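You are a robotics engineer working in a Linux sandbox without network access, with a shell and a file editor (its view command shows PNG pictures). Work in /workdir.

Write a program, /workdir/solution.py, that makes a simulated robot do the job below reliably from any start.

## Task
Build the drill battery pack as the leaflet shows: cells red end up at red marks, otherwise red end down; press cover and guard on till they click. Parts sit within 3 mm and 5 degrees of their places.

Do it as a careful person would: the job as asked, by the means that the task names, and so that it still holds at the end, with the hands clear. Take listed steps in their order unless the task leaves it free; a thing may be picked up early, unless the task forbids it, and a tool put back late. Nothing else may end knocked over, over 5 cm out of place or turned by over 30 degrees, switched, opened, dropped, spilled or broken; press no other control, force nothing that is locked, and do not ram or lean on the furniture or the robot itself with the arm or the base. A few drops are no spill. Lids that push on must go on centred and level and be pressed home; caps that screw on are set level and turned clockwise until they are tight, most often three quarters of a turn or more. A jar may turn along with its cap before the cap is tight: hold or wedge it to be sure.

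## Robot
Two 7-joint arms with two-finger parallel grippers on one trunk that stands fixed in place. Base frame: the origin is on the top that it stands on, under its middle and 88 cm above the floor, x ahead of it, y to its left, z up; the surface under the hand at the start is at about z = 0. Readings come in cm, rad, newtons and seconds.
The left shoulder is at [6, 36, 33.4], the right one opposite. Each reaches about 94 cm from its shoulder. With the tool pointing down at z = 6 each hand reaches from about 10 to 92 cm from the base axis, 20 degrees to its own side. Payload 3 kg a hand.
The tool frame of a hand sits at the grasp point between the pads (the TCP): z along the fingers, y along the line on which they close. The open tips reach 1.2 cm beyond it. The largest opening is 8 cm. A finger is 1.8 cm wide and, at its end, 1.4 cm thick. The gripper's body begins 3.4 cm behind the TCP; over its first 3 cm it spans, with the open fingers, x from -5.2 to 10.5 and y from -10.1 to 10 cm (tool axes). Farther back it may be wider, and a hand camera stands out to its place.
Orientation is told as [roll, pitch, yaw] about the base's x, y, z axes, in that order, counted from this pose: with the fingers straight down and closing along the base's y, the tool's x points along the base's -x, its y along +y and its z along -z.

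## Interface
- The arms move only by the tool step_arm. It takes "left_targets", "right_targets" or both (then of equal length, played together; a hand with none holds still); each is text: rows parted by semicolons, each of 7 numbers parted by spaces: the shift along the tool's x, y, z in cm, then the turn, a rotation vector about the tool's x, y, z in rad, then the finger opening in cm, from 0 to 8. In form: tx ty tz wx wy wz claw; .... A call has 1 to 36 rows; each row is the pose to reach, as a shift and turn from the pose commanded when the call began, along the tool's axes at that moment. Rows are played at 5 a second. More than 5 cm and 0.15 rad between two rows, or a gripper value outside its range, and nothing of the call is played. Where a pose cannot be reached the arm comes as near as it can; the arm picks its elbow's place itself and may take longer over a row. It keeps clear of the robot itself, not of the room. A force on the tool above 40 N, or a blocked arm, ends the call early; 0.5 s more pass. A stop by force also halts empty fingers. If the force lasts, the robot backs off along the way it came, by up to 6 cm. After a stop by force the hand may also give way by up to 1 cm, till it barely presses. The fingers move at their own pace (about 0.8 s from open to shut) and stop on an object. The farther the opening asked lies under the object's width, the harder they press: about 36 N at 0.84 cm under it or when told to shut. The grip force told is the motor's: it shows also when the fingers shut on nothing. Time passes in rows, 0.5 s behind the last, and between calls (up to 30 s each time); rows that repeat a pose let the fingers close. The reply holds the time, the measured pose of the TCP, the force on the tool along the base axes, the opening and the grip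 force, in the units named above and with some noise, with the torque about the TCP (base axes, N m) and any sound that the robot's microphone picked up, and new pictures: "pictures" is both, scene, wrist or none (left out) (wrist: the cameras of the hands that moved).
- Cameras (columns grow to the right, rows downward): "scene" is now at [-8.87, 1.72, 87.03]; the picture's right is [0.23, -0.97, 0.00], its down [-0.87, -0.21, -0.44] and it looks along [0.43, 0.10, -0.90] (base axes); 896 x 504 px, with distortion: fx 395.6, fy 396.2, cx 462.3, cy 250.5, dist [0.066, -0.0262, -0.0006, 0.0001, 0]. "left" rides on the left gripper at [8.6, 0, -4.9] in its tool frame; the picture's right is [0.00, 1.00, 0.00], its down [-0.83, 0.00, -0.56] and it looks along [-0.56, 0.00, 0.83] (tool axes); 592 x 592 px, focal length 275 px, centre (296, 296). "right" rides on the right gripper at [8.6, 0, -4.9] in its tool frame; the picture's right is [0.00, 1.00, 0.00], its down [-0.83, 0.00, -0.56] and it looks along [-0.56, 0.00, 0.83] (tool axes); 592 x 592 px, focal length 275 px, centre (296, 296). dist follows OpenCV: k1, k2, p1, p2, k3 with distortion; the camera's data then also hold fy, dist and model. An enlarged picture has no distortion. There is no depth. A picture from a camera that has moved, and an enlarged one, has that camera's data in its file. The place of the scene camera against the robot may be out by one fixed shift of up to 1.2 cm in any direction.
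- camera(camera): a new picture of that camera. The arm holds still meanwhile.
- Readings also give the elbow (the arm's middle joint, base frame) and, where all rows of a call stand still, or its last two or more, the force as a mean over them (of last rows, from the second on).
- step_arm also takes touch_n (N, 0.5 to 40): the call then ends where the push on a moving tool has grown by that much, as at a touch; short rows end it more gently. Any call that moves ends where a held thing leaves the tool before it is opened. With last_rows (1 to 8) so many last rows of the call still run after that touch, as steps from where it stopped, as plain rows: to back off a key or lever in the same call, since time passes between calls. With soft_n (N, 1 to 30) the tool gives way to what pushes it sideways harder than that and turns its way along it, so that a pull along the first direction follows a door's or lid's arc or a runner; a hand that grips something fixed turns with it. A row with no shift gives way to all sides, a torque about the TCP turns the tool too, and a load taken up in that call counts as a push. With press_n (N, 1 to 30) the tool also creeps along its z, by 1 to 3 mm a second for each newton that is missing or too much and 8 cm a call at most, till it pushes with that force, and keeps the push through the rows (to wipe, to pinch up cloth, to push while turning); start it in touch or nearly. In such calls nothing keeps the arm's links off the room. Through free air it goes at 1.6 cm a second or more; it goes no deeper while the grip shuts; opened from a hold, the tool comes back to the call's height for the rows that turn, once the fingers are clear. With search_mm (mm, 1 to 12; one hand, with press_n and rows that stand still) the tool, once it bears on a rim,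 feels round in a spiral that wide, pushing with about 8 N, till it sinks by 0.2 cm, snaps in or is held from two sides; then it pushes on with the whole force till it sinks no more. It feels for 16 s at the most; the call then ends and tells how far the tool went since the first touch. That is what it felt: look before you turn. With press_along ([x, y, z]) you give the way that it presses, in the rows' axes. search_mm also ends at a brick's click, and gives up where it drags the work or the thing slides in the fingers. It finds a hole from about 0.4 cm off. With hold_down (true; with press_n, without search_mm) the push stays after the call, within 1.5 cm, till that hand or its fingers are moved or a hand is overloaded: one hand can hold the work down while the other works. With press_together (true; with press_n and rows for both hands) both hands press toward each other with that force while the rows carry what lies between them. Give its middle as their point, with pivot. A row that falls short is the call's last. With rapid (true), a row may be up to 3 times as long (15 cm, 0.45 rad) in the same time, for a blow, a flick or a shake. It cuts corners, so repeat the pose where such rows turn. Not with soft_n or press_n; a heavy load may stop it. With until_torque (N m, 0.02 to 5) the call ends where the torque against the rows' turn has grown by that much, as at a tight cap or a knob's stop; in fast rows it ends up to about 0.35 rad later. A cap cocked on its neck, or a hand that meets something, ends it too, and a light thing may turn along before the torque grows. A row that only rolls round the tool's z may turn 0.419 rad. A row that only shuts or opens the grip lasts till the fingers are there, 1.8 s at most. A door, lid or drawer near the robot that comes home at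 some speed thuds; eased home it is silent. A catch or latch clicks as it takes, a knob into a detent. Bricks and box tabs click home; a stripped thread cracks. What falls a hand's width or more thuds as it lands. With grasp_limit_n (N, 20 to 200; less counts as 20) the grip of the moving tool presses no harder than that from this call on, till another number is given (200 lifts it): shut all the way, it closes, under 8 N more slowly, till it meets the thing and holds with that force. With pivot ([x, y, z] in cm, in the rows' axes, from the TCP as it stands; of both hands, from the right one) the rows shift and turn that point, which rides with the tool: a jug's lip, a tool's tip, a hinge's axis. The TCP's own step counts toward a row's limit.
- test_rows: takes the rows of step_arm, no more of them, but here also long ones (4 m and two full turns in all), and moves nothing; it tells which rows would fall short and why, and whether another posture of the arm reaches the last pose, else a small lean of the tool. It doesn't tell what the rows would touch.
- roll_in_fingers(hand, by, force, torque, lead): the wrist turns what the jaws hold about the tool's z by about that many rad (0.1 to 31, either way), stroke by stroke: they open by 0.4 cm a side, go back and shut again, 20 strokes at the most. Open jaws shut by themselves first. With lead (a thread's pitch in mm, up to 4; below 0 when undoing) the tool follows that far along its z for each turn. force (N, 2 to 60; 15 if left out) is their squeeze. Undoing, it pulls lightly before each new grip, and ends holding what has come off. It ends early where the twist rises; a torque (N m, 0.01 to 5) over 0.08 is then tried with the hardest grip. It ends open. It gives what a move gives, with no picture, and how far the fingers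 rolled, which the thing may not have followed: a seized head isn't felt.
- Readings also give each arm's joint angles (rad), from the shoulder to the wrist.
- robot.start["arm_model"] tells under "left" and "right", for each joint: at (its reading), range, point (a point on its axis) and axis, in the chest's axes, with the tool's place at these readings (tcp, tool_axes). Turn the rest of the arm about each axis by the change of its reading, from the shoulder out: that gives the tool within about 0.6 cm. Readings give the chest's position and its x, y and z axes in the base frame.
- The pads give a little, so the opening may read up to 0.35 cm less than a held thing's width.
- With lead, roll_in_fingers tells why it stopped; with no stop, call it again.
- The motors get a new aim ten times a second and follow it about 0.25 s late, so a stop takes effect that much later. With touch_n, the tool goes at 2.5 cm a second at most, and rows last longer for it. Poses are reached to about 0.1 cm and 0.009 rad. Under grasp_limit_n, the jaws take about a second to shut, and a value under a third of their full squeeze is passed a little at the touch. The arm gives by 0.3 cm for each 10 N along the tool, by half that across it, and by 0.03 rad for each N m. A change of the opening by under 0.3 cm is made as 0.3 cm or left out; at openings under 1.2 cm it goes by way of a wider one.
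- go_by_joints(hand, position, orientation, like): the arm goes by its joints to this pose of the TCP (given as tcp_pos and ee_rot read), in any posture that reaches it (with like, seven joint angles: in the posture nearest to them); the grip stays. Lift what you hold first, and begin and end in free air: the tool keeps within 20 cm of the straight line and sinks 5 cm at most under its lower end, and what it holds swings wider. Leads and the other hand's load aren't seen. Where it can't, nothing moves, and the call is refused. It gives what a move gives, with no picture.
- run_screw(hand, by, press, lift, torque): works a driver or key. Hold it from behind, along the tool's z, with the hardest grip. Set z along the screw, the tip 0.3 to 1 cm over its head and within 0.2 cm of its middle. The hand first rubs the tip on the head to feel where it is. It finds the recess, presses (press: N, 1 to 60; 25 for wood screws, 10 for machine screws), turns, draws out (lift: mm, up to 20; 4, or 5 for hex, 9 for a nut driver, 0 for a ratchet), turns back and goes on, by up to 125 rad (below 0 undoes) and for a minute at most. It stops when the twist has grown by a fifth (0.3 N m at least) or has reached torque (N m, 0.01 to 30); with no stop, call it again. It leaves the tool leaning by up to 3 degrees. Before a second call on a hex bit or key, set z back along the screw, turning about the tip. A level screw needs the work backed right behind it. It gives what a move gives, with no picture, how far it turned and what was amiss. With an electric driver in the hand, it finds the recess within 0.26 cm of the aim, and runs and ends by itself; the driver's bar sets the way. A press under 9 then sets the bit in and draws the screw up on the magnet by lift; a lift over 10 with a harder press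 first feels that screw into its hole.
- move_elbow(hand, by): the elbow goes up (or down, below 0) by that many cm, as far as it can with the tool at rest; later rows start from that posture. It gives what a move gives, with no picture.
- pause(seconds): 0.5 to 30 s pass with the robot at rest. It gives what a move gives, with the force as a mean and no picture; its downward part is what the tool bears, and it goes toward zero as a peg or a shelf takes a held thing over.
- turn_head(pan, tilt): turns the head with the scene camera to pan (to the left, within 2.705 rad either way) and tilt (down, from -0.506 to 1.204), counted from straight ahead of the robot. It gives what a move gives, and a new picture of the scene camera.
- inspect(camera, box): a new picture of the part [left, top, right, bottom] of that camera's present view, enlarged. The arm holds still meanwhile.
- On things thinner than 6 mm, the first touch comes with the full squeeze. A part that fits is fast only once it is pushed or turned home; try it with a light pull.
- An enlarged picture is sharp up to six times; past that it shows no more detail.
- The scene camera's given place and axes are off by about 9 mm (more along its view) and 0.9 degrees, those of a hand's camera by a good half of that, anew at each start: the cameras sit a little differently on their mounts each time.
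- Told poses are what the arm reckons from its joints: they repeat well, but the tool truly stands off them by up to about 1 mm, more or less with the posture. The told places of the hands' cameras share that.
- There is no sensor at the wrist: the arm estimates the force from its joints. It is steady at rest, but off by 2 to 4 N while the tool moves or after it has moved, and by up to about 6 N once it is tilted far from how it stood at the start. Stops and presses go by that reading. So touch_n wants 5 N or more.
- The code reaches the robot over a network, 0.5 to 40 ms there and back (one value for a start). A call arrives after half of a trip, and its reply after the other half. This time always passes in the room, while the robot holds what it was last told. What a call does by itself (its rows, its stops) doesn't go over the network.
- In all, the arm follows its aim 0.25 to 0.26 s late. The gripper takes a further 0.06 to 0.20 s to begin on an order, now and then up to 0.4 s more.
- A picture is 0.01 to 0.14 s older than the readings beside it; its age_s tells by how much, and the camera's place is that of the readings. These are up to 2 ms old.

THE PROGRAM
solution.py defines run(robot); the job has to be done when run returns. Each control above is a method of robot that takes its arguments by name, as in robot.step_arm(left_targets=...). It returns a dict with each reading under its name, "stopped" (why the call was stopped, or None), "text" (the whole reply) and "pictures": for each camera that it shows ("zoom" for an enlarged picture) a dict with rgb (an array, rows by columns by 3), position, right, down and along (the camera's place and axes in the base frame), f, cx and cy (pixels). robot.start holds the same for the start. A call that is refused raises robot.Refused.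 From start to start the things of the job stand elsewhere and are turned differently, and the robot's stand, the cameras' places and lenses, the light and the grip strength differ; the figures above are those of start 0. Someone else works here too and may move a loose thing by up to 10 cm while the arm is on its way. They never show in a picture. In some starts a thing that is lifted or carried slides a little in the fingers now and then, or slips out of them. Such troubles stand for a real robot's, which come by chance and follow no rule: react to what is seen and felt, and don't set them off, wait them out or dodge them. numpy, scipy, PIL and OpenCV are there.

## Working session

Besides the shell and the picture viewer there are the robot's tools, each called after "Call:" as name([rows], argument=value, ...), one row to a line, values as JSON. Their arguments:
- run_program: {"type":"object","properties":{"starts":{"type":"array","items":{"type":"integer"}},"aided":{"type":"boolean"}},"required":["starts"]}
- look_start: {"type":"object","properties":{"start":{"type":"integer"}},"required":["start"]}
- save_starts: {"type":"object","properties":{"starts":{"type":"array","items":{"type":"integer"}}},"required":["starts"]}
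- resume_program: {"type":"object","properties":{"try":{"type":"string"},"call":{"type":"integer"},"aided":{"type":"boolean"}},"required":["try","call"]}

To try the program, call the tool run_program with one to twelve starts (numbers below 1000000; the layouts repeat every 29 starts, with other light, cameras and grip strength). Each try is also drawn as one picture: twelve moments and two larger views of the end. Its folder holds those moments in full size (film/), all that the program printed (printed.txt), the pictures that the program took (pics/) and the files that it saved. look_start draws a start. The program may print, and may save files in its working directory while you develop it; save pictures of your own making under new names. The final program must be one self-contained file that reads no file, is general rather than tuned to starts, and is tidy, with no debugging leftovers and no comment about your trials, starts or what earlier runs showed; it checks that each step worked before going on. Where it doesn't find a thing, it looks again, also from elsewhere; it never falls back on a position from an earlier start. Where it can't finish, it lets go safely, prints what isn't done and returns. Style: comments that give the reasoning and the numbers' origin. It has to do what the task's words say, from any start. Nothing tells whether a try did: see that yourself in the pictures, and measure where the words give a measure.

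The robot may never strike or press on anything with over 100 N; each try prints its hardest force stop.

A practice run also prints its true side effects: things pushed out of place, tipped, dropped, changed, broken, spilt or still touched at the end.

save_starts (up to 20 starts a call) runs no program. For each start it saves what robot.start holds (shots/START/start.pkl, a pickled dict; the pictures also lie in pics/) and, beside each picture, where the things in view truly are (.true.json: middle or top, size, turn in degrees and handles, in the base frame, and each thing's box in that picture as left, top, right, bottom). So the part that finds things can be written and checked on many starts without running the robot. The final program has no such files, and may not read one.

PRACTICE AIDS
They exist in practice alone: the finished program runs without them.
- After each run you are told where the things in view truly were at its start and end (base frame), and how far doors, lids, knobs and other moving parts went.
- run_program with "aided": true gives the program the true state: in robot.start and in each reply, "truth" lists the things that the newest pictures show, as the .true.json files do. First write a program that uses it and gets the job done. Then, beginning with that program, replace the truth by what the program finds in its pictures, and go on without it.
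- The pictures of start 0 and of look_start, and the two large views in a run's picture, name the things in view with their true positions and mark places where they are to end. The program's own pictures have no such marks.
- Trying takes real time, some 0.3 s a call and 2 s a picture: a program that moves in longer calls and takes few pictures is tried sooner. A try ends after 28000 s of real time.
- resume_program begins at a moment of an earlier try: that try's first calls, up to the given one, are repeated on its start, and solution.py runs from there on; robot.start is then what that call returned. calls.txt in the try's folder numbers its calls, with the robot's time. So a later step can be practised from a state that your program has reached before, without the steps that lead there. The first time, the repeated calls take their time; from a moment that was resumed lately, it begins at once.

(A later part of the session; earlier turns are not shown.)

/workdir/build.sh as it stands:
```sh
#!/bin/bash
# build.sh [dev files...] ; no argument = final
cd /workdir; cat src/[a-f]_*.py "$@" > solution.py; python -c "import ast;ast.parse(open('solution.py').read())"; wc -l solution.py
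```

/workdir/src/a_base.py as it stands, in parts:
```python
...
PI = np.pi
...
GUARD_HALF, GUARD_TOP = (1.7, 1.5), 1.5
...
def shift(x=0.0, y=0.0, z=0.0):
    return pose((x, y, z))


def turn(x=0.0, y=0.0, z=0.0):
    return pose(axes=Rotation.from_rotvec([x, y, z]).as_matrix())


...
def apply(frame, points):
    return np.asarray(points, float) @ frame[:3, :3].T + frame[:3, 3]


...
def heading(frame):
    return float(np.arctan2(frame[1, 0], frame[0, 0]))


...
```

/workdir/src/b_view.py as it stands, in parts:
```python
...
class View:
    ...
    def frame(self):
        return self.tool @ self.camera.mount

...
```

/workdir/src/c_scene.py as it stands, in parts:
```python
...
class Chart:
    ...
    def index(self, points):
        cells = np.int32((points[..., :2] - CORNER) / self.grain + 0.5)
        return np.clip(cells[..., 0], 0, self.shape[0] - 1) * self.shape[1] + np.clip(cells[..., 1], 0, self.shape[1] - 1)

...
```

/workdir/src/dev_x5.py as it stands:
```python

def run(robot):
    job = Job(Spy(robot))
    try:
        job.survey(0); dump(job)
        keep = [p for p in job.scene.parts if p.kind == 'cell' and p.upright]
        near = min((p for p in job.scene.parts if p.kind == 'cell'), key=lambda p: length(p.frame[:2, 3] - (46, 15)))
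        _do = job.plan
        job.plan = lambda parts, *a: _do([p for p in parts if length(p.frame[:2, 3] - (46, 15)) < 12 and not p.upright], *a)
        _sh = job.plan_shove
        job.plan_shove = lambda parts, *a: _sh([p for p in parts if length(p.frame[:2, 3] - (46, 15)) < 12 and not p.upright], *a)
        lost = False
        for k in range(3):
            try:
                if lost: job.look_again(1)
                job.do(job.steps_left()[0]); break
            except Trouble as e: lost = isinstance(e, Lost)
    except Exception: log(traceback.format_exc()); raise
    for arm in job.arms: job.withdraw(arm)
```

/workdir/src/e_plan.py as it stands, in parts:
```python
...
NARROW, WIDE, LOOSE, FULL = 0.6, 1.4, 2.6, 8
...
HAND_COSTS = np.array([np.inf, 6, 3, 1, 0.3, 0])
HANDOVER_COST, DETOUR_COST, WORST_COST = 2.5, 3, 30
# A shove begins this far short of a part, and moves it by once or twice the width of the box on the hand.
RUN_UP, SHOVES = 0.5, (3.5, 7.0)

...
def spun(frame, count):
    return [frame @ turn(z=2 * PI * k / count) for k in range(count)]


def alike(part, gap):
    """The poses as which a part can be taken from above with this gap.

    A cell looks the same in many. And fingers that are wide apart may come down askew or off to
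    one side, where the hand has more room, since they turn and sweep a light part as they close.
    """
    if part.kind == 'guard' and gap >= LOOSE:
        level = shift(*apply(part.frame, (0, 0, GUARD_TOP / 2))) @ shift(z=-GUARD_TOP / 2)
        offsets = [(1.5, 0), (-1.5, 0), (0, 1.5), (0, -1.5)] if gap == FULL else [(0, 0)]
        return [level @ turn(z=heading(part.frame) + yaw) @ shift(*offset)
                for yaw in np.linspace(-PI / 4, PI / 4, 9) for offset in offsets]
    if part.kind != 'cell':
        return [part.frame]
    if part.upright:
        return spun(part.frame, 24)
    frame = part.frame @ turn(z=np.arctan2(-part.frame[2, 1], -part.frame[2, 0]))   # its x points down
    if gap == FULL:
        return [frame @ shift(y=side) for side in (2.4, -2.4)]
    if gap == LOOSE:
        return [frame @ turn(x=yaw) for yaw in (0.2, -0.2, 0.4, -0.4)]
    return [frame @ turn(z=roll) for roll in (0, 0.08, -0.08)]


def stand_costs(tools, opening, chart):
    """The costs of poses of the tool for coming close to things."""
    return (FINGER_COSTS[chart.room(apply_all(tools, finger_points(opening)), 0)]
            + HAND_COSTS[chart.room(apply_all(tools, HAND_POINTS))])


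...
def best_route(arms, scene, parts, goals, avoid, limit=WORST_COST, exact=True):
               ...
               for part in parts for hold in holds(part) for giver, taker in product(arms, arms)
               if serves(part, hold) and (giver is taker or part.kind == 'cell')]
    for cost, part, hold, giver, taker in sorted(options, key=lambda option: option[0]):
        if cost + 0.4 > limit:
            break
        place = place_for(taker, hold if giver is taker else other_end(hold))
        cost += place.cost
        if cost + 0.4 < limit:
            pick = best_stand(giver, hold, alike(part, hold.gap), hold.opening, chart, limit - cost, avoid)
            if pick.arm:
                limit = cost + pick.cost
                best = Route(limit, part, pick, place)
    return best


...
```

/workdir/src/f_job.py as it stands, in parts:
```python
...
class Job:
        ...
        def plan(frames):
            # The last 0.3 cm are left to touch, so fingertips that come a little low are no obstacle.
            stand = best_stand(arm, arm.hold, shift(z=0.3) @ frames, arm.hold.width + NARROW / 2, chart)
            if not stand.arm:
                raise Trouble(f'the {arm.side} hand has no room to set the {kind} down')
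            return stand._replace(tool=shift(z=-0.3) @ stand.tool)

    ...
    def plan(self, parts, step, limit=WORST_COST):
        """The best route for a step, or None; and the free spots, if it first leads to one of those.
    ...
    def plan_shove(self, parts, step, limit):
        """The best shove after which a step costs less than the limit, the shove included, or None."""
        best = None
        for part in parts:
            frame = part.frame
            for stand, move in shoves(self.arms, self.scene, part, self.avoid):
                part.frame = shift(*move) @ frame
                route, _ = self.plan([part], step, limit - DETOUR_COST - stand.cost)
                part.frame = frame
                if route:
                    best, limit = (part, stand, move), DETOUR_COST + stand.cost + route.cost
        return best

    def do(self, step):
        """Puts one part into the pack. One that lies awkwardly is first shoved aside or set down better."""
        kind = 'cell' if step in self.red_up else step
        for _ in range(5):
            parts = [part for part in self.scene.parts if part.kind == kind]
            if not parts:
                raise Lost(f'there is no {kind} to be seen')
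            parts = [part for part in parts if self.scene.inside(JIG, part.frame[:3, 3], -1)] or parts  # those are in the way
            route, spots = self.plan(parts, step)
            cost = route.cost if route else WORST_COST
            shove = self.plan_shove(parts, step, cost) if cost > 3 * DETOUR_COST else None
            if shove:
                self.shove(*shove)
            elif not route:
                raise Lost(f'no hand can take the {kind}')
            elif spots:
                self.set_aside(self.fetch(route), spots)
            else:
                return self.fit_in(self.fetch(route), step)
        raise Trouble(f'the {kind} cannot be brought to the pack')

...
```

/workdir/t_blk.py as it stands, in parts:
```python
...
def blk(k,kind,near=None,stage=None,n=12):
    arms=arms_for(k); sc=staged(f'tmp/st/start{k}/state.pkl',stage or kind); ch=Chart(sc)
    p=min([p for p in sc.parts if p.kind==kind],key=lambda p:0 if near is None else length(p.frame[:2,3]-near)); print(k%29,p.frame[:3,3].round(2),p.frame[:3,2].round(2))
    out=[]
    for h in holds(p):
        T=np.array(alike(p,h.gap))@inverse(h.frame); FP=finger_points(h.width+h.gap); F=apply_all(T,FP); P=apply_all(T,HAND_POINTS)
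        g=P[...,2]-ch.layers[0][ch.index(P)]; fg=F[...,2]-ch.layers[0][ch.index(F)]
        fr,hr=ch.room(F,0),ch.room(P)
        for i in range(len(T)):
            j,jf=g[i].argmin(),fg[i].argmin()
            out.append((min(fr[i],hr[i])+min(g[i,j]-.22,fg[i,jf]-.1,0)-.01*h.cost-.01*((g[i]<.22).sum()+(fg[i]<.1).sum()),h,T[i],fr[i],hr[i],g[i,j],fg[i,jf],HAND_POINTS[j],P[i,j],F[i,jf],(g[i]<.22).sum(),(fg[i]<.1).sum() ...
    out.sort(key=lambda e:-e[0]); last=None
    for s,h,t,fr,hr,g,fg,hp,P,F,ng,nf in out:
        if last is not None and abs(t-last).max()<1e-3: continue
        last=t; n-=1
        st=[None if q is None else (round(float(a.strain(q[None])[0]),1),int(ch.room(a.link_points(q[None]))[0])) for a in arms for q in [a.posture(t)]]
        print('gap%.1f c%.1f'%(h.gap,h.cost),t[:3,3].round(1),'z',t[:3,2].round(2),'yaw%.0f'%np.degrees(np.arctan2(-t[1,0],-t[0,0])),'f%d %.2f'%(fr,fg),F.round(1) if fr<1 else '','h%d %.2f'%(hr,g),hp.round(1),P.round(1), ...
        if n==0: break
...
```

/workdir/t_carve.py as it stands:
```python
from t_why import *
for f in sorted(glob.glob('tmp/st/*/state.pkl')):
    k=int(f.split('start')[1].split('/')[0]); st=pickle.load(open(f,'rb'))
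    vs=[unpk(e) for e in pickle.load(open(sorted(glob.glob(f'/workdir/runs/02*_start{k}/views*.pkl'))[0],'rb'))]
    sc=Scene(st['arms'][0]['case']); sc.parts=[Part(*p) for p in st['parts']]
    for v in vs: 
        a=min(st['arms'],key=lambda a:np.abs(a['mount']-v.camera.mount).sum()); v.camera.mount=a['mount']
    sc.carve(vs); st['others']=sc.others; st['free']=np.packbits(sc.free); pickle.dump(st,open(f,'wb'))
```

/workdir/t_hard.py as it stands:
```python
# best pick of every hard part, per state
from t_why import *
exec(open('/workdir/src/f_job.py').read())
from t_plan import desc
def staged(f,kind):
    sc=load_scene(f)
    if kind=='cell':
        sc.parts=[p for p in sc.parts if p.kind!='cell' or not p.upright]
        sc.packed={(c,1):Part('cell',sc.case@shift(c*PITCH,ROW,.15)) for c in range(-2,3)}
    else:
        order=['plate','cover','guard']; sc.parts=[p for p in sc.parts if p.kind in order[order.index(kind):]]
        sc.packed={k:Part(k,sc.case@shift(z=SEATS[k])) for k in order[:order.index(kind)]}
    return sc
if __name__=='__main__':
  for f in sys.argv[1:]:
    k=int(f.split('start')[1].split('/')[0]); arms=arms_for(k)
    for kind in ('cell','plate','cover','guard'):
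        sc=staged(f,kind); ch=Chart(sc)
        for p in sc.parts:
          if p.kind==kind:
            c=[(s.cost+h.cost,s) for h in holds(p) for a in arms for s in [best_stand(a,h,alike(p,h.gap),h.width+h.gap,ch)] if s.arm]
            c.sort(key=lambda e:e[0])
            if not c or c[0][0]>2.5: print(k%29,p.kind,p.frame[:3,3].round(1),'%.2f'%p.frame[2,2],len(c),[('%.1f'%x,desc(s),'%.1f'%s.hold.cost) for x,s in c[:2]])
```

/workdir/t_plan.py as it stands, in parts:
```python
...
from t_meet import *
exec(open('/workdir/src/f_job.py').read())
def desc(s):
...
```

```bash
cd /workdir && python - <<'E'
p='src/e_plan.py'; s=open(p).read()
a=s.index("def alike("); b=s.index("def stand_costs(")
s=s[:a]+'''def alike(part, hold):
    """The poses as which a part can be taken from above with this hold.

    A cell looks the same in many. And fingers that are wide apart may come down askew or off to
    one side, where the hand has more room, since they turn and sweep a light part as they close.
    """
    frames = [part.frame]
    if part.kind == 'cell' and part.upright:
        frames = spun(part.frame, 24)
    elif part.kind == 'cell':
        level = part.frame @ turn(z=np.arctan2(-part.frame[2, 1], -part.frame[2, 0]))   # its x points down
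        frames = ([level @ turn(x=yaw) for yaw in (0.2, -0.2, 0.4, -0.4)] if hold.gap == LOOSE else
                  [level @ turn(z=roll) for roll in (0, 0.08, -0.08)])
    elif part.kind == 'guard' and hold.gap >= LOOSE:
        level = shift(*apply(part.frame, (0, 0, GUARD_TOP / 2))) @ shift(z=-GUARD_TOP / 2)
        frames = [level @ turn(z=heading(part.frame) + yaw) for yaw in np.linspace(-PI / 4, PI / 4, 9)]
    if hold.gap == FULL:
        aside = ((hold.opening - hold.width) / 2 - RUN_UP) * hold.frame[1, :3]          # along the tool's y
        frames = [frame @ shift(*share * aside) for frame in frames for share in (0.6, -0.6, 1, -1)]
    return frames


'''+s[b:]
s=s.replace("alike(part, hold.gap)","alike(part, hold)")
s=s.replace("# A shove begins this far short of a part, and moves it","# A finger that pushes a part starts this far short of it. A shove moves it")
open(p,'w').write(s)
E
sed -i 's/alike(p,h.gap)/alike(p,h)/; s/h.width+h.gap/h.opening/g' t_blk.py t_hard.py t_why.py
python t_carve.py; (python t_plan.py 60 84 2 55 32 49 51 52 42 43 57 > /tmp/o1 & python t_plan.py 0 30 34 35 36 37 38 39 40 48 56 > /tmp/o2; wait); cat /tmp/o1 /tmp/o2 | grep -v '^   [45]\.' | cut -c1-170
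```

```text
2 21s
   6.4 cell (29,45) R c0.9 tilt0.45 yaw-120 -> R c4.7 tilt0.45 yaw90 [1s]
   10.3 cell (47,46 lying) L c1.6 tilt0.15 yaw23 gap2.6 -> R c0.1 tilt0.00 yaw-0 meet 5 0.8 [8s]
     aside at [37.7 14.5  3. ]
   13.6 cell (46,15 lying) L c4.0 tilt0.40 yaw-1 gap8.0 -> R c1.0 tilt0.00 yaw-90 meet 8 0.9 [2s]
26 10s
   16.0 cell (45,15 lying) L c7.0 tilt0.40 yaw3 gap8.0 -> R c1.0 tilt0.00 yaw-90 meet 8 1.5 [2s]
2 19s
   6.3 cell (29,45) R c0.9 tilt0.45 yaw-122 -> R c4.6 tilt0.45 yaw-90 [1s]
   9.7 cell (47,46 lying) L c1.0 tilt0.25 yaw23 gap2.6 -> R c0.1 tilt0.00 yaw-0 meet 8 1.2 [6s]
     aside at [37.7 14.4  3. ]
   12.9 cell (46,15 lying) L c4.7 tilt0.36 yaw-2 gap8.0 -> R c0.9 tilt0.00 yaw90 meet 8 1.3 [2s]
   6.5 guard (24,41) R c4.1 tilt0.65 yaw-72 -> R c0.7 tilt0.65 yaw90 [5s]
26 9s
   6.8 cell (32,45) R c0.8 tilt0.45 yaw-121 -> L c2.7 tilt0.00 yaw90 meet 17 1.8 [1s]
   16.9 cell (45,15 lying) L c7.0 tilt0.40 yaw3 gap8.0 -> R c1.9 tilt0.00 yaw-90 meet 8 1.4 [1s]
3 16s
   13.4 guard (44,14 lying) R c3.8 tilt0.45 yaw3 gap2.6 -> R c0.4 tilt0.45 yaw-90 [10s]
     aside at [ 39.1 -10.6   0.9]
20 22s
   7.2 cell (46,41 lying) L c1.5 tilt0.25 yaw1 -> R c0.1 tilt0.00 yaw-90 meet 10 0.7 [4s]
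     aside at [26.2 -1.8  3. ]
   12.9 guard (44,15 lying) L c3.6 tilt0.45 yaw12 gap2.6 -> L c0.1 tilt0.45 yaw-180 [10s]
     aside at [32.  -9.2  0.9]
22 15s
   9.0 guard (43,9) R c1.2 tilt0.35 yaw26 gap8.0 -> R c0.3 tilt0.35 yaw0 [11s]
     aside at [33.4 -9.2  0.9]
23 35s
   6.8 cell (44,21) L c1.9 tilt0.45 yaw105 -> R c1.6 tilt0.00 yaw-90 meet 17 1.7 [0s]
   13.3 guard (41,14) R c6.3 tilt0.45 yaw155 gap2.6 -> R c0.1 tilt0.45 yaw0 [29s]
     aside at [33.4 -9.2  0.9]
13 34s
   7.8 cell (37,51 lying) L c2.0 tilt0.32 yaw89 -> R c0.1 tilt0.00 yaw-90 meet 8 0.9 [3s]
     aside at [26.1 -1.8  3. ]
   8.7 cell (30,51 lying) L c1.9 tilt0.36 yaw102 gap2.6 -> R c1.0 tilt0.00 yaw-90 meet 8 0.9 [1s]
   9.4 guard (43,17) L c2.3 tilt0.45 yaw-43 gap2.6 -> L c0.3 tilt0.45 yaw90 [27s]
     aside at [27.6 -9.2  0.9]
14 8s
   6.9 cell (29,49) L c1.1 tilt0.65 yaw-45 -> R c1.6 tilt0.00 yaw-90 meet 6 1.7 [0s]
   7.5 cell (46,42 lying) L c1.2 tilt0.17 yaw-2 -> R c1.9 tilt0.00 yaw-90 meet 5 0.7 [0s]
   7.4 guard (21,30 lying) R c1.2 tilt0.25 yaw-69 gap2.6 -> R c0.0 tilt0.25 yaw-0 [3s]
     aside at [33.4 -9.2  0.9]
28 10s
   6.7 guard (21,31 lying) R c0.4 tilt0.25 yaw164 gap2.6 -> R c0.0 tilt0.25 yaw-180 [3s]
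     aside at [33.4 -9.2  0.9]
0 33s
   10.9 cell (47,39 lying) L c3.8 tilt0.00 yaw158 gap2.6 -> R c1.6 tilt0.00 yaw-90 meet 5 0.7 [20s]
   7.0 cell (32,51 lying) L c2.4 tilt0.32 yaw87 -> R c1.9 tilt0.00 yaw-90 meet 8 0.8 [0s]
   6.9 guard (42,5) R c0.5 tilt0.25 yaw17 gap2.6 -> R c0.2 tilt0.25 yaw0 [5s]
     aside at [37.7 -6.2  0.9]
1 5s

5 8s
   7.4 guard (44,44 lying) L c2.6 tilt0.34 yaw-164 -> L c0.1 tilt0.65 yaw0 [2s]
     aside at [27.6 -9.2  0.9]
6 13s
   6.6 guard (43,21) R c3.9 tilt0.65 yaw177 -> R c1.0 tilt0.65 yaw-180 [6s]
7 5s

8 21s
   SHOVE cell [46.6 36.6  1.2] by [ 0.01 -7.    0.  ] R c0.6 tilt0.45 yaw-180 gap0.0 tcp (array([46.1, 34.2,  2.1]), array([ 0., -1.,  0.])) [14s]
   7.0 cell (29,47 lying) R c2.8 tilt0.36 yaw91 -> L c0.9 tilt0.00 yaw-90 meet 10 1.3 [1s]
9 10s
     aside at [36.3 -6.2  0.9]
10 9s
   7.7 cell (46,13 lying) R c1.9 tilt0.36 yaw1 -> L c0.0 tilt0.00 yaw-45 meet 7 1.2 [4s]
     aside at [37.7  7.5  3. ]
   6.7 cell (31,41 lying) R c1.6 tilt0.32 yaw90 -> L c1.8 tilt0.00 yaw-90 meet 7 1.3 [0s]
11 7s
19 10s
   8.7 cell (37,52 lying) L c2.5 tilt0.37 yaw91 -> R c1.0 tilt0.00 yaw-90 meet 9 0.9 [1s]
27 9s
   7.1 guard (19,28 lying) R c0.6 tilt0.25 yaw176 gap2.6 -> R c0.2 tilt0.25 yaw0 [3s]
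     aside at [37.7 -6.3  0.9]
```

```bash
cd /workdir && python - <<'E'
p='src/f_job.py'; s=open(p).read()
s=s.replace("""            shove = self.plan_shove(parts, step, cost) if cost > 3 * DETOUR_COST else None
""","""            shove = self.plan_shove(parts, step, cost) if cost > SHOVE_COST else None
""")
s=s.replace("route, _ = self.plan([part], step, limit - DETOUR_COST - stand.cost)","route, _ = self.plan([part], step, limit - stand.cost)").replace("(part, stand, move), DETOUR_COST + stand.cost + route.cost","(part, stand, move), stand.cost + route.cost")
open(p,'w').write(s)
p='src/e_plan.py'; s=open(p).read()
s=s.replace("""HANDOVER_COST, DETOUR_COST, WORST_COST = 2.5, 3, 30
""","""HANDOVER_COST, DETOUR_COST, WORST_COST = 2.5, 3, 30
SHOVE_COST = 20                     # a shoved part may turn instead of moving, so any cheaper route goes first
""")
open(p,'w').write(s)
E
./build.sh src/dev_hooks.py src/dev_x5.py
```

```text
1795 solution.py
```

Call:
run_program(starts=[89,113])

```text
start 89: the program crashed; ended at 112 s after 66 calls; force stops 0; side effects: none; picture: runs/025_start89/film.png
truly, at the start (base frame, cm): pack cell middle [28.9, 45.4, 3.1], turned -98.0 degrees; pack cell middle [32.3, 39.6, 3.1], turned 90.0 degrees; pack cell middle [32.3, 34.4, 3.1], turned -90.0 degrees; pack cell middle [32.3, 29.2, 3.1], turned -90.0 degrees; pack cell middle [32.3, 24.0, 3.1], turned 90.0 degrees; pack cell middle [46.9, 45.9, 1.1], turned 90.0 degrees; pack cell middle [42.6, 37.9, 3.1], turned -40.0 degrees; pack cell middle [38.5, 34.4, 3.1], turned 90.0 degrees; pack cell middle [38.5, 29.2, 3.1], turned 90.0 degrees; pack cell middle [46.0, 14.9, 1.1], turned 89.0 degrees; link plate middle [22.2, -9.1, 3.2], turned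 -164.0 degrees; pack cover middle [37.4, -9.2, 4.5], turned -90.0 degrees; contact guard middle [23.9, 41.4, 1.7], turned 108.0 degrees; tire inflator air chuck middle [54.0, 2.0, 14.3], turned -90.0 degrees; tire inflator plug middle [69.7, 15.0, 20.0], turned -90.0 degrees; tire inflator middle [53.8, 10.0, 8.2], turned -90.0 degrees
truly, at the end (base frame, cm): pack cell middle [28.9, 45.4, 3.1], turned -98.0 degrees; pack cell middle [32.3, 39.6, 3.1], turned 90.0 degrees; pack cell middle [32.3, 34.4, 3.1], turned -90.0 degrees; pack cell middle [32.3, 29.2, 3.1], turned -90.0 degrees; pack cell middle [32.3, 24.0, 3.1], turned 90.0 degrees; pack cell middle [46.9, 45.9, 1.1], turned 90.0 degrees; pack cell middle [42.6, 37.9, 3.1], turned -40.0 degrees; pack cell middle [38.5, 34.4, 3.1], turned 90.0 degrees; pack cell middle [38.5, 29.2, 3.1], turned 90.0 degrees; pack cell middle [37.8, 8.6, 3.1], turned 41.0 degrees; link plate middle [22.2, -9.1, 3.2], turned -164.0 degrees; pack cover middle [37.4, -9.2, 4.5], turned -90.0 degrees; contact guard middle [23.9, 41.4, 1.7], turned 108.0 degrees; tire inflator start button middle [47.9, 10.0, 4.8], slid to -0.0 (shut 0.0, open 0.4); battery job board middle [31.8, 13.0, 0.8], turned -90.0 degrees; tire inflator pressure dial middle [47.2, 15.5, 6.0], turned to 0.0 degrees (shut 0.0, open 120.0)
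truly, parts that move: hydraulic press ram slides from 0 (shut) to 70 (open) mm: 0 at the start, 0 to 0 on the way, 0 at the end; tire inflator pressure dial turns from 0 (shut) to 120 (open) degrees: 0 at the start, 0 to 0 on the way, 0 at the end; arbor press lever turns from 0 (shut) to 110 (open) degrees: -0 at the start, -0 to -0 on the way, -0 at the end; tire inflator start button slides from 0 (shut) to 4 (open) mm: -0 at the start, -0 to -0 on the way, -0 at the end; bench vise moving jaw slides from -40 (shut) to 59 (open) mm: 0 at the start, 0 to 0 on the way, 0 at the end
Traceback (most recent call last):
  File "solution.py", line 1792, in run
    job.do(job.steps_left()[0]); break
    ~~~~~~^^^^^^^^^^^^^^^^^^^^^
  File "solution.py", line 1719, in f
    r = old(s, *a, **k)
  File "solution.py", line 1619, in do
    route, spots = self.plan(parts, step)
                   ~~~~~~~~~^^^^^^^^^^^^^
  File "solution.py", line 1785, in <lambda>
    job.plan = lambda parts, *a: _do([p for p in parts if length(p.frame[:2, 3] - (46, 15)) < 12 and not p.upright], *a)
                                 ~~~^^^^^^^^^^^^^^^^^^^^^^^^^^^^^^^^^^^^^^^^^^^^^^^^^^^^^^^^^^^^^^^^^^^^^^^^^^^^^^^^^^^^
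  File "solution.py", line 1592, in plan
    spots = free_spots(self.scene, parts[0])
                                   ~~~~~^^^
IndexError: list index out of range

start 113: the program crashed; ended at 105 s after 62 calls; force stops 0; side effects: none; picture: runs/025_start113/film.png
truly, at the start (base frame, cm): pack cell middle [32.3, 44.8, 3.1], turned -90.0 degrees; pack cell middle [32.3, 39.6, 3.1], turned 90.0 degrees; pack cell middle [32.3, 34.4, 3.1], turned -90.0 degrees; pack cell middle [32.3, 29.2, 3.1], turned -90.0 degrees; pack cell middle [32.3, 24.0, 3.1], turned 90.0 degrees; pack cell middle [42.9, 45.3, 3.1], turned -131.0 degrees; pack cell middle [44.4, 35.6, 2.2], turned -136.0 degrees; pack cell middle [38.5, 34.4, 3.1], turned 90.0 degrees; pack cell middle [38.5, 29.2, 3.1], turned 90.0 degrees; pack cell middle [45.3, 15.3, 1.1], turned -86.0 degrees; link plate middle [21.9, -6.7, 3.2], turned -153.0 degrees; pack cover middle [37.4, -17.1, 4.5], turned 101.0 degrees; contact guard middle [23.5, 26.4, 1.7], turned 68.0 degrees; tire inflator air chuck middle [54.0, 2.0, 14.3], turned -90.0 degrees; tire inflator plug middle [69.7, 15.0, 20.0], turned -90.0 degrees; tire inflator middle [53.8, 10.0, 8.2], turned -90.0 degrees
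truly, at the end (base frame, cm): pack cell middle [32.3, 44.8, 3.1], turned -90.0 degrees; pack cell middle [32.3, 39.6, 3.1], turned 90.0 degrees; pack cell middle [32.3, 34.4, 3.1], turned -90.0 degrees; pack cell middle [32.3, 29.2, 3.1], turned -90.0 degrees; pack cell middle [32.3, 24.0, 3.1], turned 90.0 degrees; pack cell middle [42.9, 45.3, 3.1], turned -131.0 degrees; pack cell middle [44.4, 35.6, 2.2], turned -136.0 degrees; pack cell middle [38.5, 34.4, 3.1], turned 90.0 degrees; pack cell middle [38.5, 29.2, 3.1], turned 90.0 degrees; pack cell middle [37.6, 2.5, 3.1], turned -46.0 degrees; link plate middle [21.9, -6.7, 3.2], turned -153.0 degrees; pack cover middle [37.4, -17.1, 4.5], turned 101.0 degrees; contact guard middle [23.5, 26.4, 1.7], turned 68.0 degrees; battery job board middle [31.8, 13.0, 0.8], turned -90.0 degrees; battery case middle [27.8, 13.0, 3.8], turned -90.0 degrees; tire inflator pressure dial middle [47.2, 15.5, 6.0], turned to -0.0 degrees (shut 0.0, open 120.0)
truly, parts that move: tire inflator start button slides from 0 (shut) to 4 (open) mm: -0 at the start, -0 to -0 on the way, -0 at the end; tire inflator pressure dial turns from 0 (shut) to 120 (open) degrees: 0 at the start, 0 to 0 on the way, -0 at the end; hydraulic press ram slides from 0 (shut) to 70 (open) mm: 0 at the start, 0 to 0 on the way, 0 at the end; arbor press lever turns from 0 (shut) to 110 (open) degrees: -0 at the start, -0 to -0 on the way, -0 at the end
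Traceback (most recent call last):
  File "solution.py", line 1792, in run
    job.do(job.steps_left()[0]); break
    ~~~~~~^^^^^^^^^^^^^^^^^^^^^
  File "solution.py", line 1719, in f
    r = old(s, *a, **k)
  File "solution.py", line 1619, in do
    route, spots = self.plan(parts, step)
                   ~~~~~~~~~^^^^^^^^^^^^^
  File "solution.py", line 1785, in <lambda>
    job.plan = lambda parts, *a: _do([p for p in parts if length(p.frame[:2, 3] - (46, 15)) < 12 and not p.upright], *a)
                                 ~~~^^^^^^^^^^^^^^^^^^^^^^^^^^^^^^^^^^^^^^^^^^^^^^^^^^^^^^^^^^^^^^^^^^^^^^^^^^^^^^^^^^^^
  File "solution.py", line 1592, in plan
    spots = free_spots(self.scene, parts[0])
                                   ~~~~~^^^
IndexError: list index out of range
```

```bash
cd /workdir && for k in 89 113; do awk '/ found/{f=1} f' runs/025_start$k/log.txt | grep -v 'camera\|inspect\|found' | cut -c1-200 | head -34; echo; done
```

```text
STEP (-2, 1) after call 39 cpu 14
 route 15.4 cell [45.9 15.   1.1] [ 1.   -0.01 -0.  ] r c3.8 tilt0.40 yaw-1 gap 8 -> l c0.0 tilt0.00 yaw-0
  #40 67.1 go_b r [44.15 12.63 30.  ] o8.01 F [-1.6, -0.3, -0.4] q [ 1.1  0.1 -0.1  2.  -0.4  0.8  1.3]  
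  #41 69.4 step r [44.12 12.61  7.98] o8.01 F [-0.8, -0.4, 0.4] q [ 1.1  0.6 -0.2  2.1 -0.7  0.4  1.6]  
  refit 0.63 [ 0.004 -0.01   0.018] [-0.005 -0.001 -0.   ]
  #44 72.8 step r [44.14 12.65  1.99] o8.01 F [-1.4, -0.7, -0.8] q [ 1.1  0.7 -0.2  2.  -0.7  0.3  1.6] {'touch_n': 8} 
  #45 74.4 step r [44.08 12.61  2.02] o2.10 F [-2.7, 0.0, -0.7] q [ 1.1  0.7 -0.2  2.  -0.7  0.3  1.6]  
  #46 77.2 step r [44.1  12.56 39.98] o2.10 F [-1.3, 0.5, -1.8] q [ 1.1  0.1 -0.1  1.9 -0.4  1.   1.2]  
  #47 80.8 go_b r [33.97 -1.81 40.03] o2.10 F [0.6, -0.4, -1.4] q [ 0.9 -0.5 -0.   2.5  0.3  0.9 -0.9]  
  #48 84.0 go_b l [34.    8.39 31.99] o8.01 F [-1.3, 0.2, 0.0] q [ 0.7 -0.4 -0.4  2.9  1.8  1.2 -2.6]  
  #49 85.1 step r [33.99 -1.81 32.86] o2.10 F [1.1, 1.2, -1.4] q [ 0.9 -0.4 -0.1  2.6  0.4  0.7 -1. ]  
  #50 86.6 step l [33.95  6.4  32.04] o3.56 F [-1.0, 1.1, 0.3] q [ 0.7 -0.4 -0.4  2.9  1.8  1.2 -2.6]  
  held 0.96 (2) [-0.305  0.03   0.203] [-0.002  0.001 -0.004]
  #52 89.2 step l [33.97  1.77 31.9 ] o3.56 F [-1.5, 1.1, -0.3] q [ 0.8 -0.3 -0.3  2.8  2.   1.2 -2.6] {'touch_n': 8} 
  #53 90.5 step l [33.99  1.77 31.9 ] o2.13 F [-0.8, 1.1, 0.0] q [ 0.8 -0.3 -0.3  2.8  2.   1.2 -2.6]  
  #54 91.7 step r [33.98 -1.82 32.89] o3.58 F [1.0, -0.2, -0.9] q [ 0.9 -0.4 -0.1  2.6  0.4  0.7 -1. ]  
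  #55 93.0 step r [34.   -4.52 39.32] o3.58 F [-0.3, 1.1, -1.5] q [ 0.8 -0.6 -0.1  2.6  0.3  0.9 -1. ]  
  #56 96.3 go_b r [ 27.95 -55.85  47.98] o3.58 F [0.0, 0.2, -1.4] q [-0.7 -0.8 -0.   2.4  0.   1.6 -0.7]  
 ASIDE
  #57 97.7 step l [34.01  1.76 40.1 ] o2.13 F [-1.4, 0.0, -1.4] q [ 0.8 -0.5 -0.2  2.8  1.9  1.  -2.4]  
  #58 102.7 go_b l [37.75  8.6  39.99] o2.13 F [-1.0, -0.4, -2.3] q [ 0.7 -0.4  0.   2.3  0.   1.2  0.7]  
  #59 105.6 step l [37.62  8.56  9.44] o2.13 F [-0.6, -1.0, -0.5] q [ 0.6  0.1  0.1  2.7 -0.   0.3  0.7]  
  held 0.95 (2) [ 0.032 -0.012  0.129] [-0.001 -0.004 -0.   ]
  #61 109.1 step l [37.72  8.57  4.62] o2.13 F [0.3, 0.1, 1.2] q [ 0.7  0.3  0.   2.6 -0.   0.2  0.7] {'touch_n': 8} stopped in row 13 (left hand): the force on the tool changed by as much as was aske
  lowered 0.03 [-0.011 -0.042 -0.033  0.001 -0.005 -0.003]
  #62 110.4 step l [37.72  8.57  4.61] o3.64 F [-0.6, -0.3, 1.2] q [ 0.7  0.3  0.   2.6 -0.   0.2  0.7]  
  #63 111.6 step l [37.73  8.65  9.61] o3.64 F [0.0, -1.3, -0.5] q [ 0.7  0.1  0.   2.7 -0.   0.4  0.7]  
Traceback (most recent call last):
  File "solution.py", line 1792, in run
    job.do(job.steps_left()[0]); break
    ~~~~~~^^^^^^^^^^^^^^^^^^^^^
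  File "solution.py", line 1719, in f
    r = old(s, *a, **k)
  File "solution.py", line 1619, in do

STEP (-2, 1) after call 39 cpu 15
 route 17.9 cell [45.4 15.2  1.1] [1.   0.04 0.  ] r c6.8 tilt0.40 yaw3 gap 8 -> l c0.0 tilt0.00 yaw-0
  #40 66.4 go_b r [44.   12.78 21.98] o7.99 F [1.1, 0.0, -0.4] q [ 1.1  0.3 -0.2  2.1 -0.5  0.6  1.3]  
  #41 68.1 step r [43.99 12.77  8.  ] o7.99 F [1.5, 0.8, -0.6] q [ 1.1  0.6 -0.2  2.1 -0.7  0.3  1.5]  
  refit 0.61 [-0.071  0.04   0.021] [-0.025 -0.002  0.   ]
  #44 71.4 step r [43.97 12.76  2.11] o7.99 F [0.1, 1.1, -1.0] q [ 1.2  0.7 -0.3  2.  -0.7  0.2  1.6] {'touch_n': 8} 
  #45 73.1 step r [43.96 12.76  2.12] o2.11 F [-0.5, 1.2, -0.7] q [ 1.2  0.7 -0.3  2.  -0.7  0.2  1.6]  
  #46 75.9 step r [43.92 12.75 40.05] o2.11 F [0.3, 0.0, -0.2] q [ 1.   0.  -0.1  1.9 -0.4  1.   1.1]  
  #47 79.3 go_b r [34.01 -1.52 39.98] o2.11 F [1.1, 1.3, -1.2] q [ 0.8 -0.5 -0.   2.5  0.3  0.9 -0.9]  
  #48 82.5 go_b l [34.03  8.38 31.97] o7.99 F [-0.7, 2.3, -2.4] q [ 0.7 -0.4 -0.4  2.9  1.8  1.3 -2.6]  
  #49 83.7 step r [33.94 -1.5  32.87] o2.11 F [1.5, 1.2, 0.4] q [ 0.9 -0.4 -0.   2.6  0.4  0.7 -1. ]  
  #50 85.0 step l [33.98  6.36 32.  ] o3.63 F [-0.7, 2.4, -2.7] q [ 0.7 -0.4 -0.3  2.9  1.8  1.2 -2.6]  
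  held 0.95 (2) [-0.65  -0.065  0.33 ] [-0.    -0.057  0.   ]
  #52 87.6 step l [34.05  2.12 32.02] o3.63 F [-0.8, 2.1, 0.7] q [ 0.8 -0.4 -0.3  2.8  1.9  1.1 -2.6] {'touch_n': 8} 
  #53 88.9 step l [34.04  2.13 32.02] o2.16 F [-1.5, 2.5, 1.2] q [ 0.8 -0.4 -0.3  2.8  1.9  1.1 -2.6]  
  #54 90.0 step r [33.98 -1.53 32.9 ] o3.63 F [1.3, 0.3, 0.3] q [ 0.9 -0.4 -0.   2.6  0.4  0.7 -1. ]  
  #55 91.3 step r [33.99 -4.2  39.37] o3.63 F [2.3, 0.8, 0.0] q [ 0.8 -0.6 -0.1  2.6  0.3  0.9 -1. ]  
  #56 94.6 go_b r [ 27.95 -55.82  47.95] o3.63 F [1.1, 0.4, -0.4] q [-0.7 -0.8  0.   2.4  0.   1.6 -0.7]  
 ASIDE
  #57 98.0 go_b l [37.72  2.6  16.  ] o2.16 F [-1.8, 0.5, -1.3] q [ 0.7  0.   0.2  2.5 -0.   0.6 -1.5]  
  #58 99.3 step l [37.74  2.57  9.43] o2.16 F [-0.3, -0.1, 1.4] q [ 0.7  0.2  0.1  2.5 -0.1  0.4 -1.5]  
  held 0.81 (2) [0.016 0.011 0.108] [-0.002  0.004 -0.   ]
  #60 102.7 step l [37.72  2.58  4.73] o2.16 F [-2.9, -1.6, -2.6] q [ 0.7  0.4  0.1  2.5 -0.1  0.3 -1.4] {'touch_n': 8} stopped in row 13 (left hand): the force on the tool changed by as much as was a
  lowered 0.17 [-0.026  0.027 -0.168 -0.002 -0.003 -0.002]
  #61 103.8 step l [37.72  2.58  4.72] o3.56 F [-2.8, -1.5, -2.6] q [ 0.7  0.4  0.1  2.5 -0.1  0.3 -1.4]  
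  #62 104.9 step l [37.71  2.64  9.69] o3.56 F [1.1, 2.4, -3.1] q [ 0.6  0.2  0.2  2.5 -0.1  0.4 -1.5]  
Traceback (most recent call last):
  File "solution.py", line 1792, in run
    job.do(job.steps_left()[0]); break
    ~~~~~~^^^^^^^^^^^^^^^^^^^^^
  File "solution.py", line 1719, in f
    r = old(s, *a, **k)
  File "solution.py", line 1619, in do
    route, spots = self.plan(parts, step)
```

```bash
cd /workdir && cat build.sh && ./build.sh src/dev_hooks.py && wc -l src/*.py solution.py
```

```text
#!/bin/bash
# build.sh [dev files...] ; no argument = final
cd /workdir; cat src/[a-f]_*.py "$@" > solution.py; python -c "import ast;ast.parse(open('solution.py').read())"; wc -l solution.py
1776 solution.py
   124 src/a_base.py
   341 src/b_view.py
   249 src/c_scene.py
   188 src/d_arm.py
    21 src/dev_common.py
    89 src/dev_hooks.py
    33 src/dev_survey.py
     5 src/dev_sv2.py
    44 src/dev_x1.py
    68 src/dev_x2.py
    31 src/dev_x3.py
    26 src/dev_x4.py
    19 src/dev_x5.py
   240 src/e_plan.py
   545 src/f_job.py
  1776 solution.py
  3799 total
```

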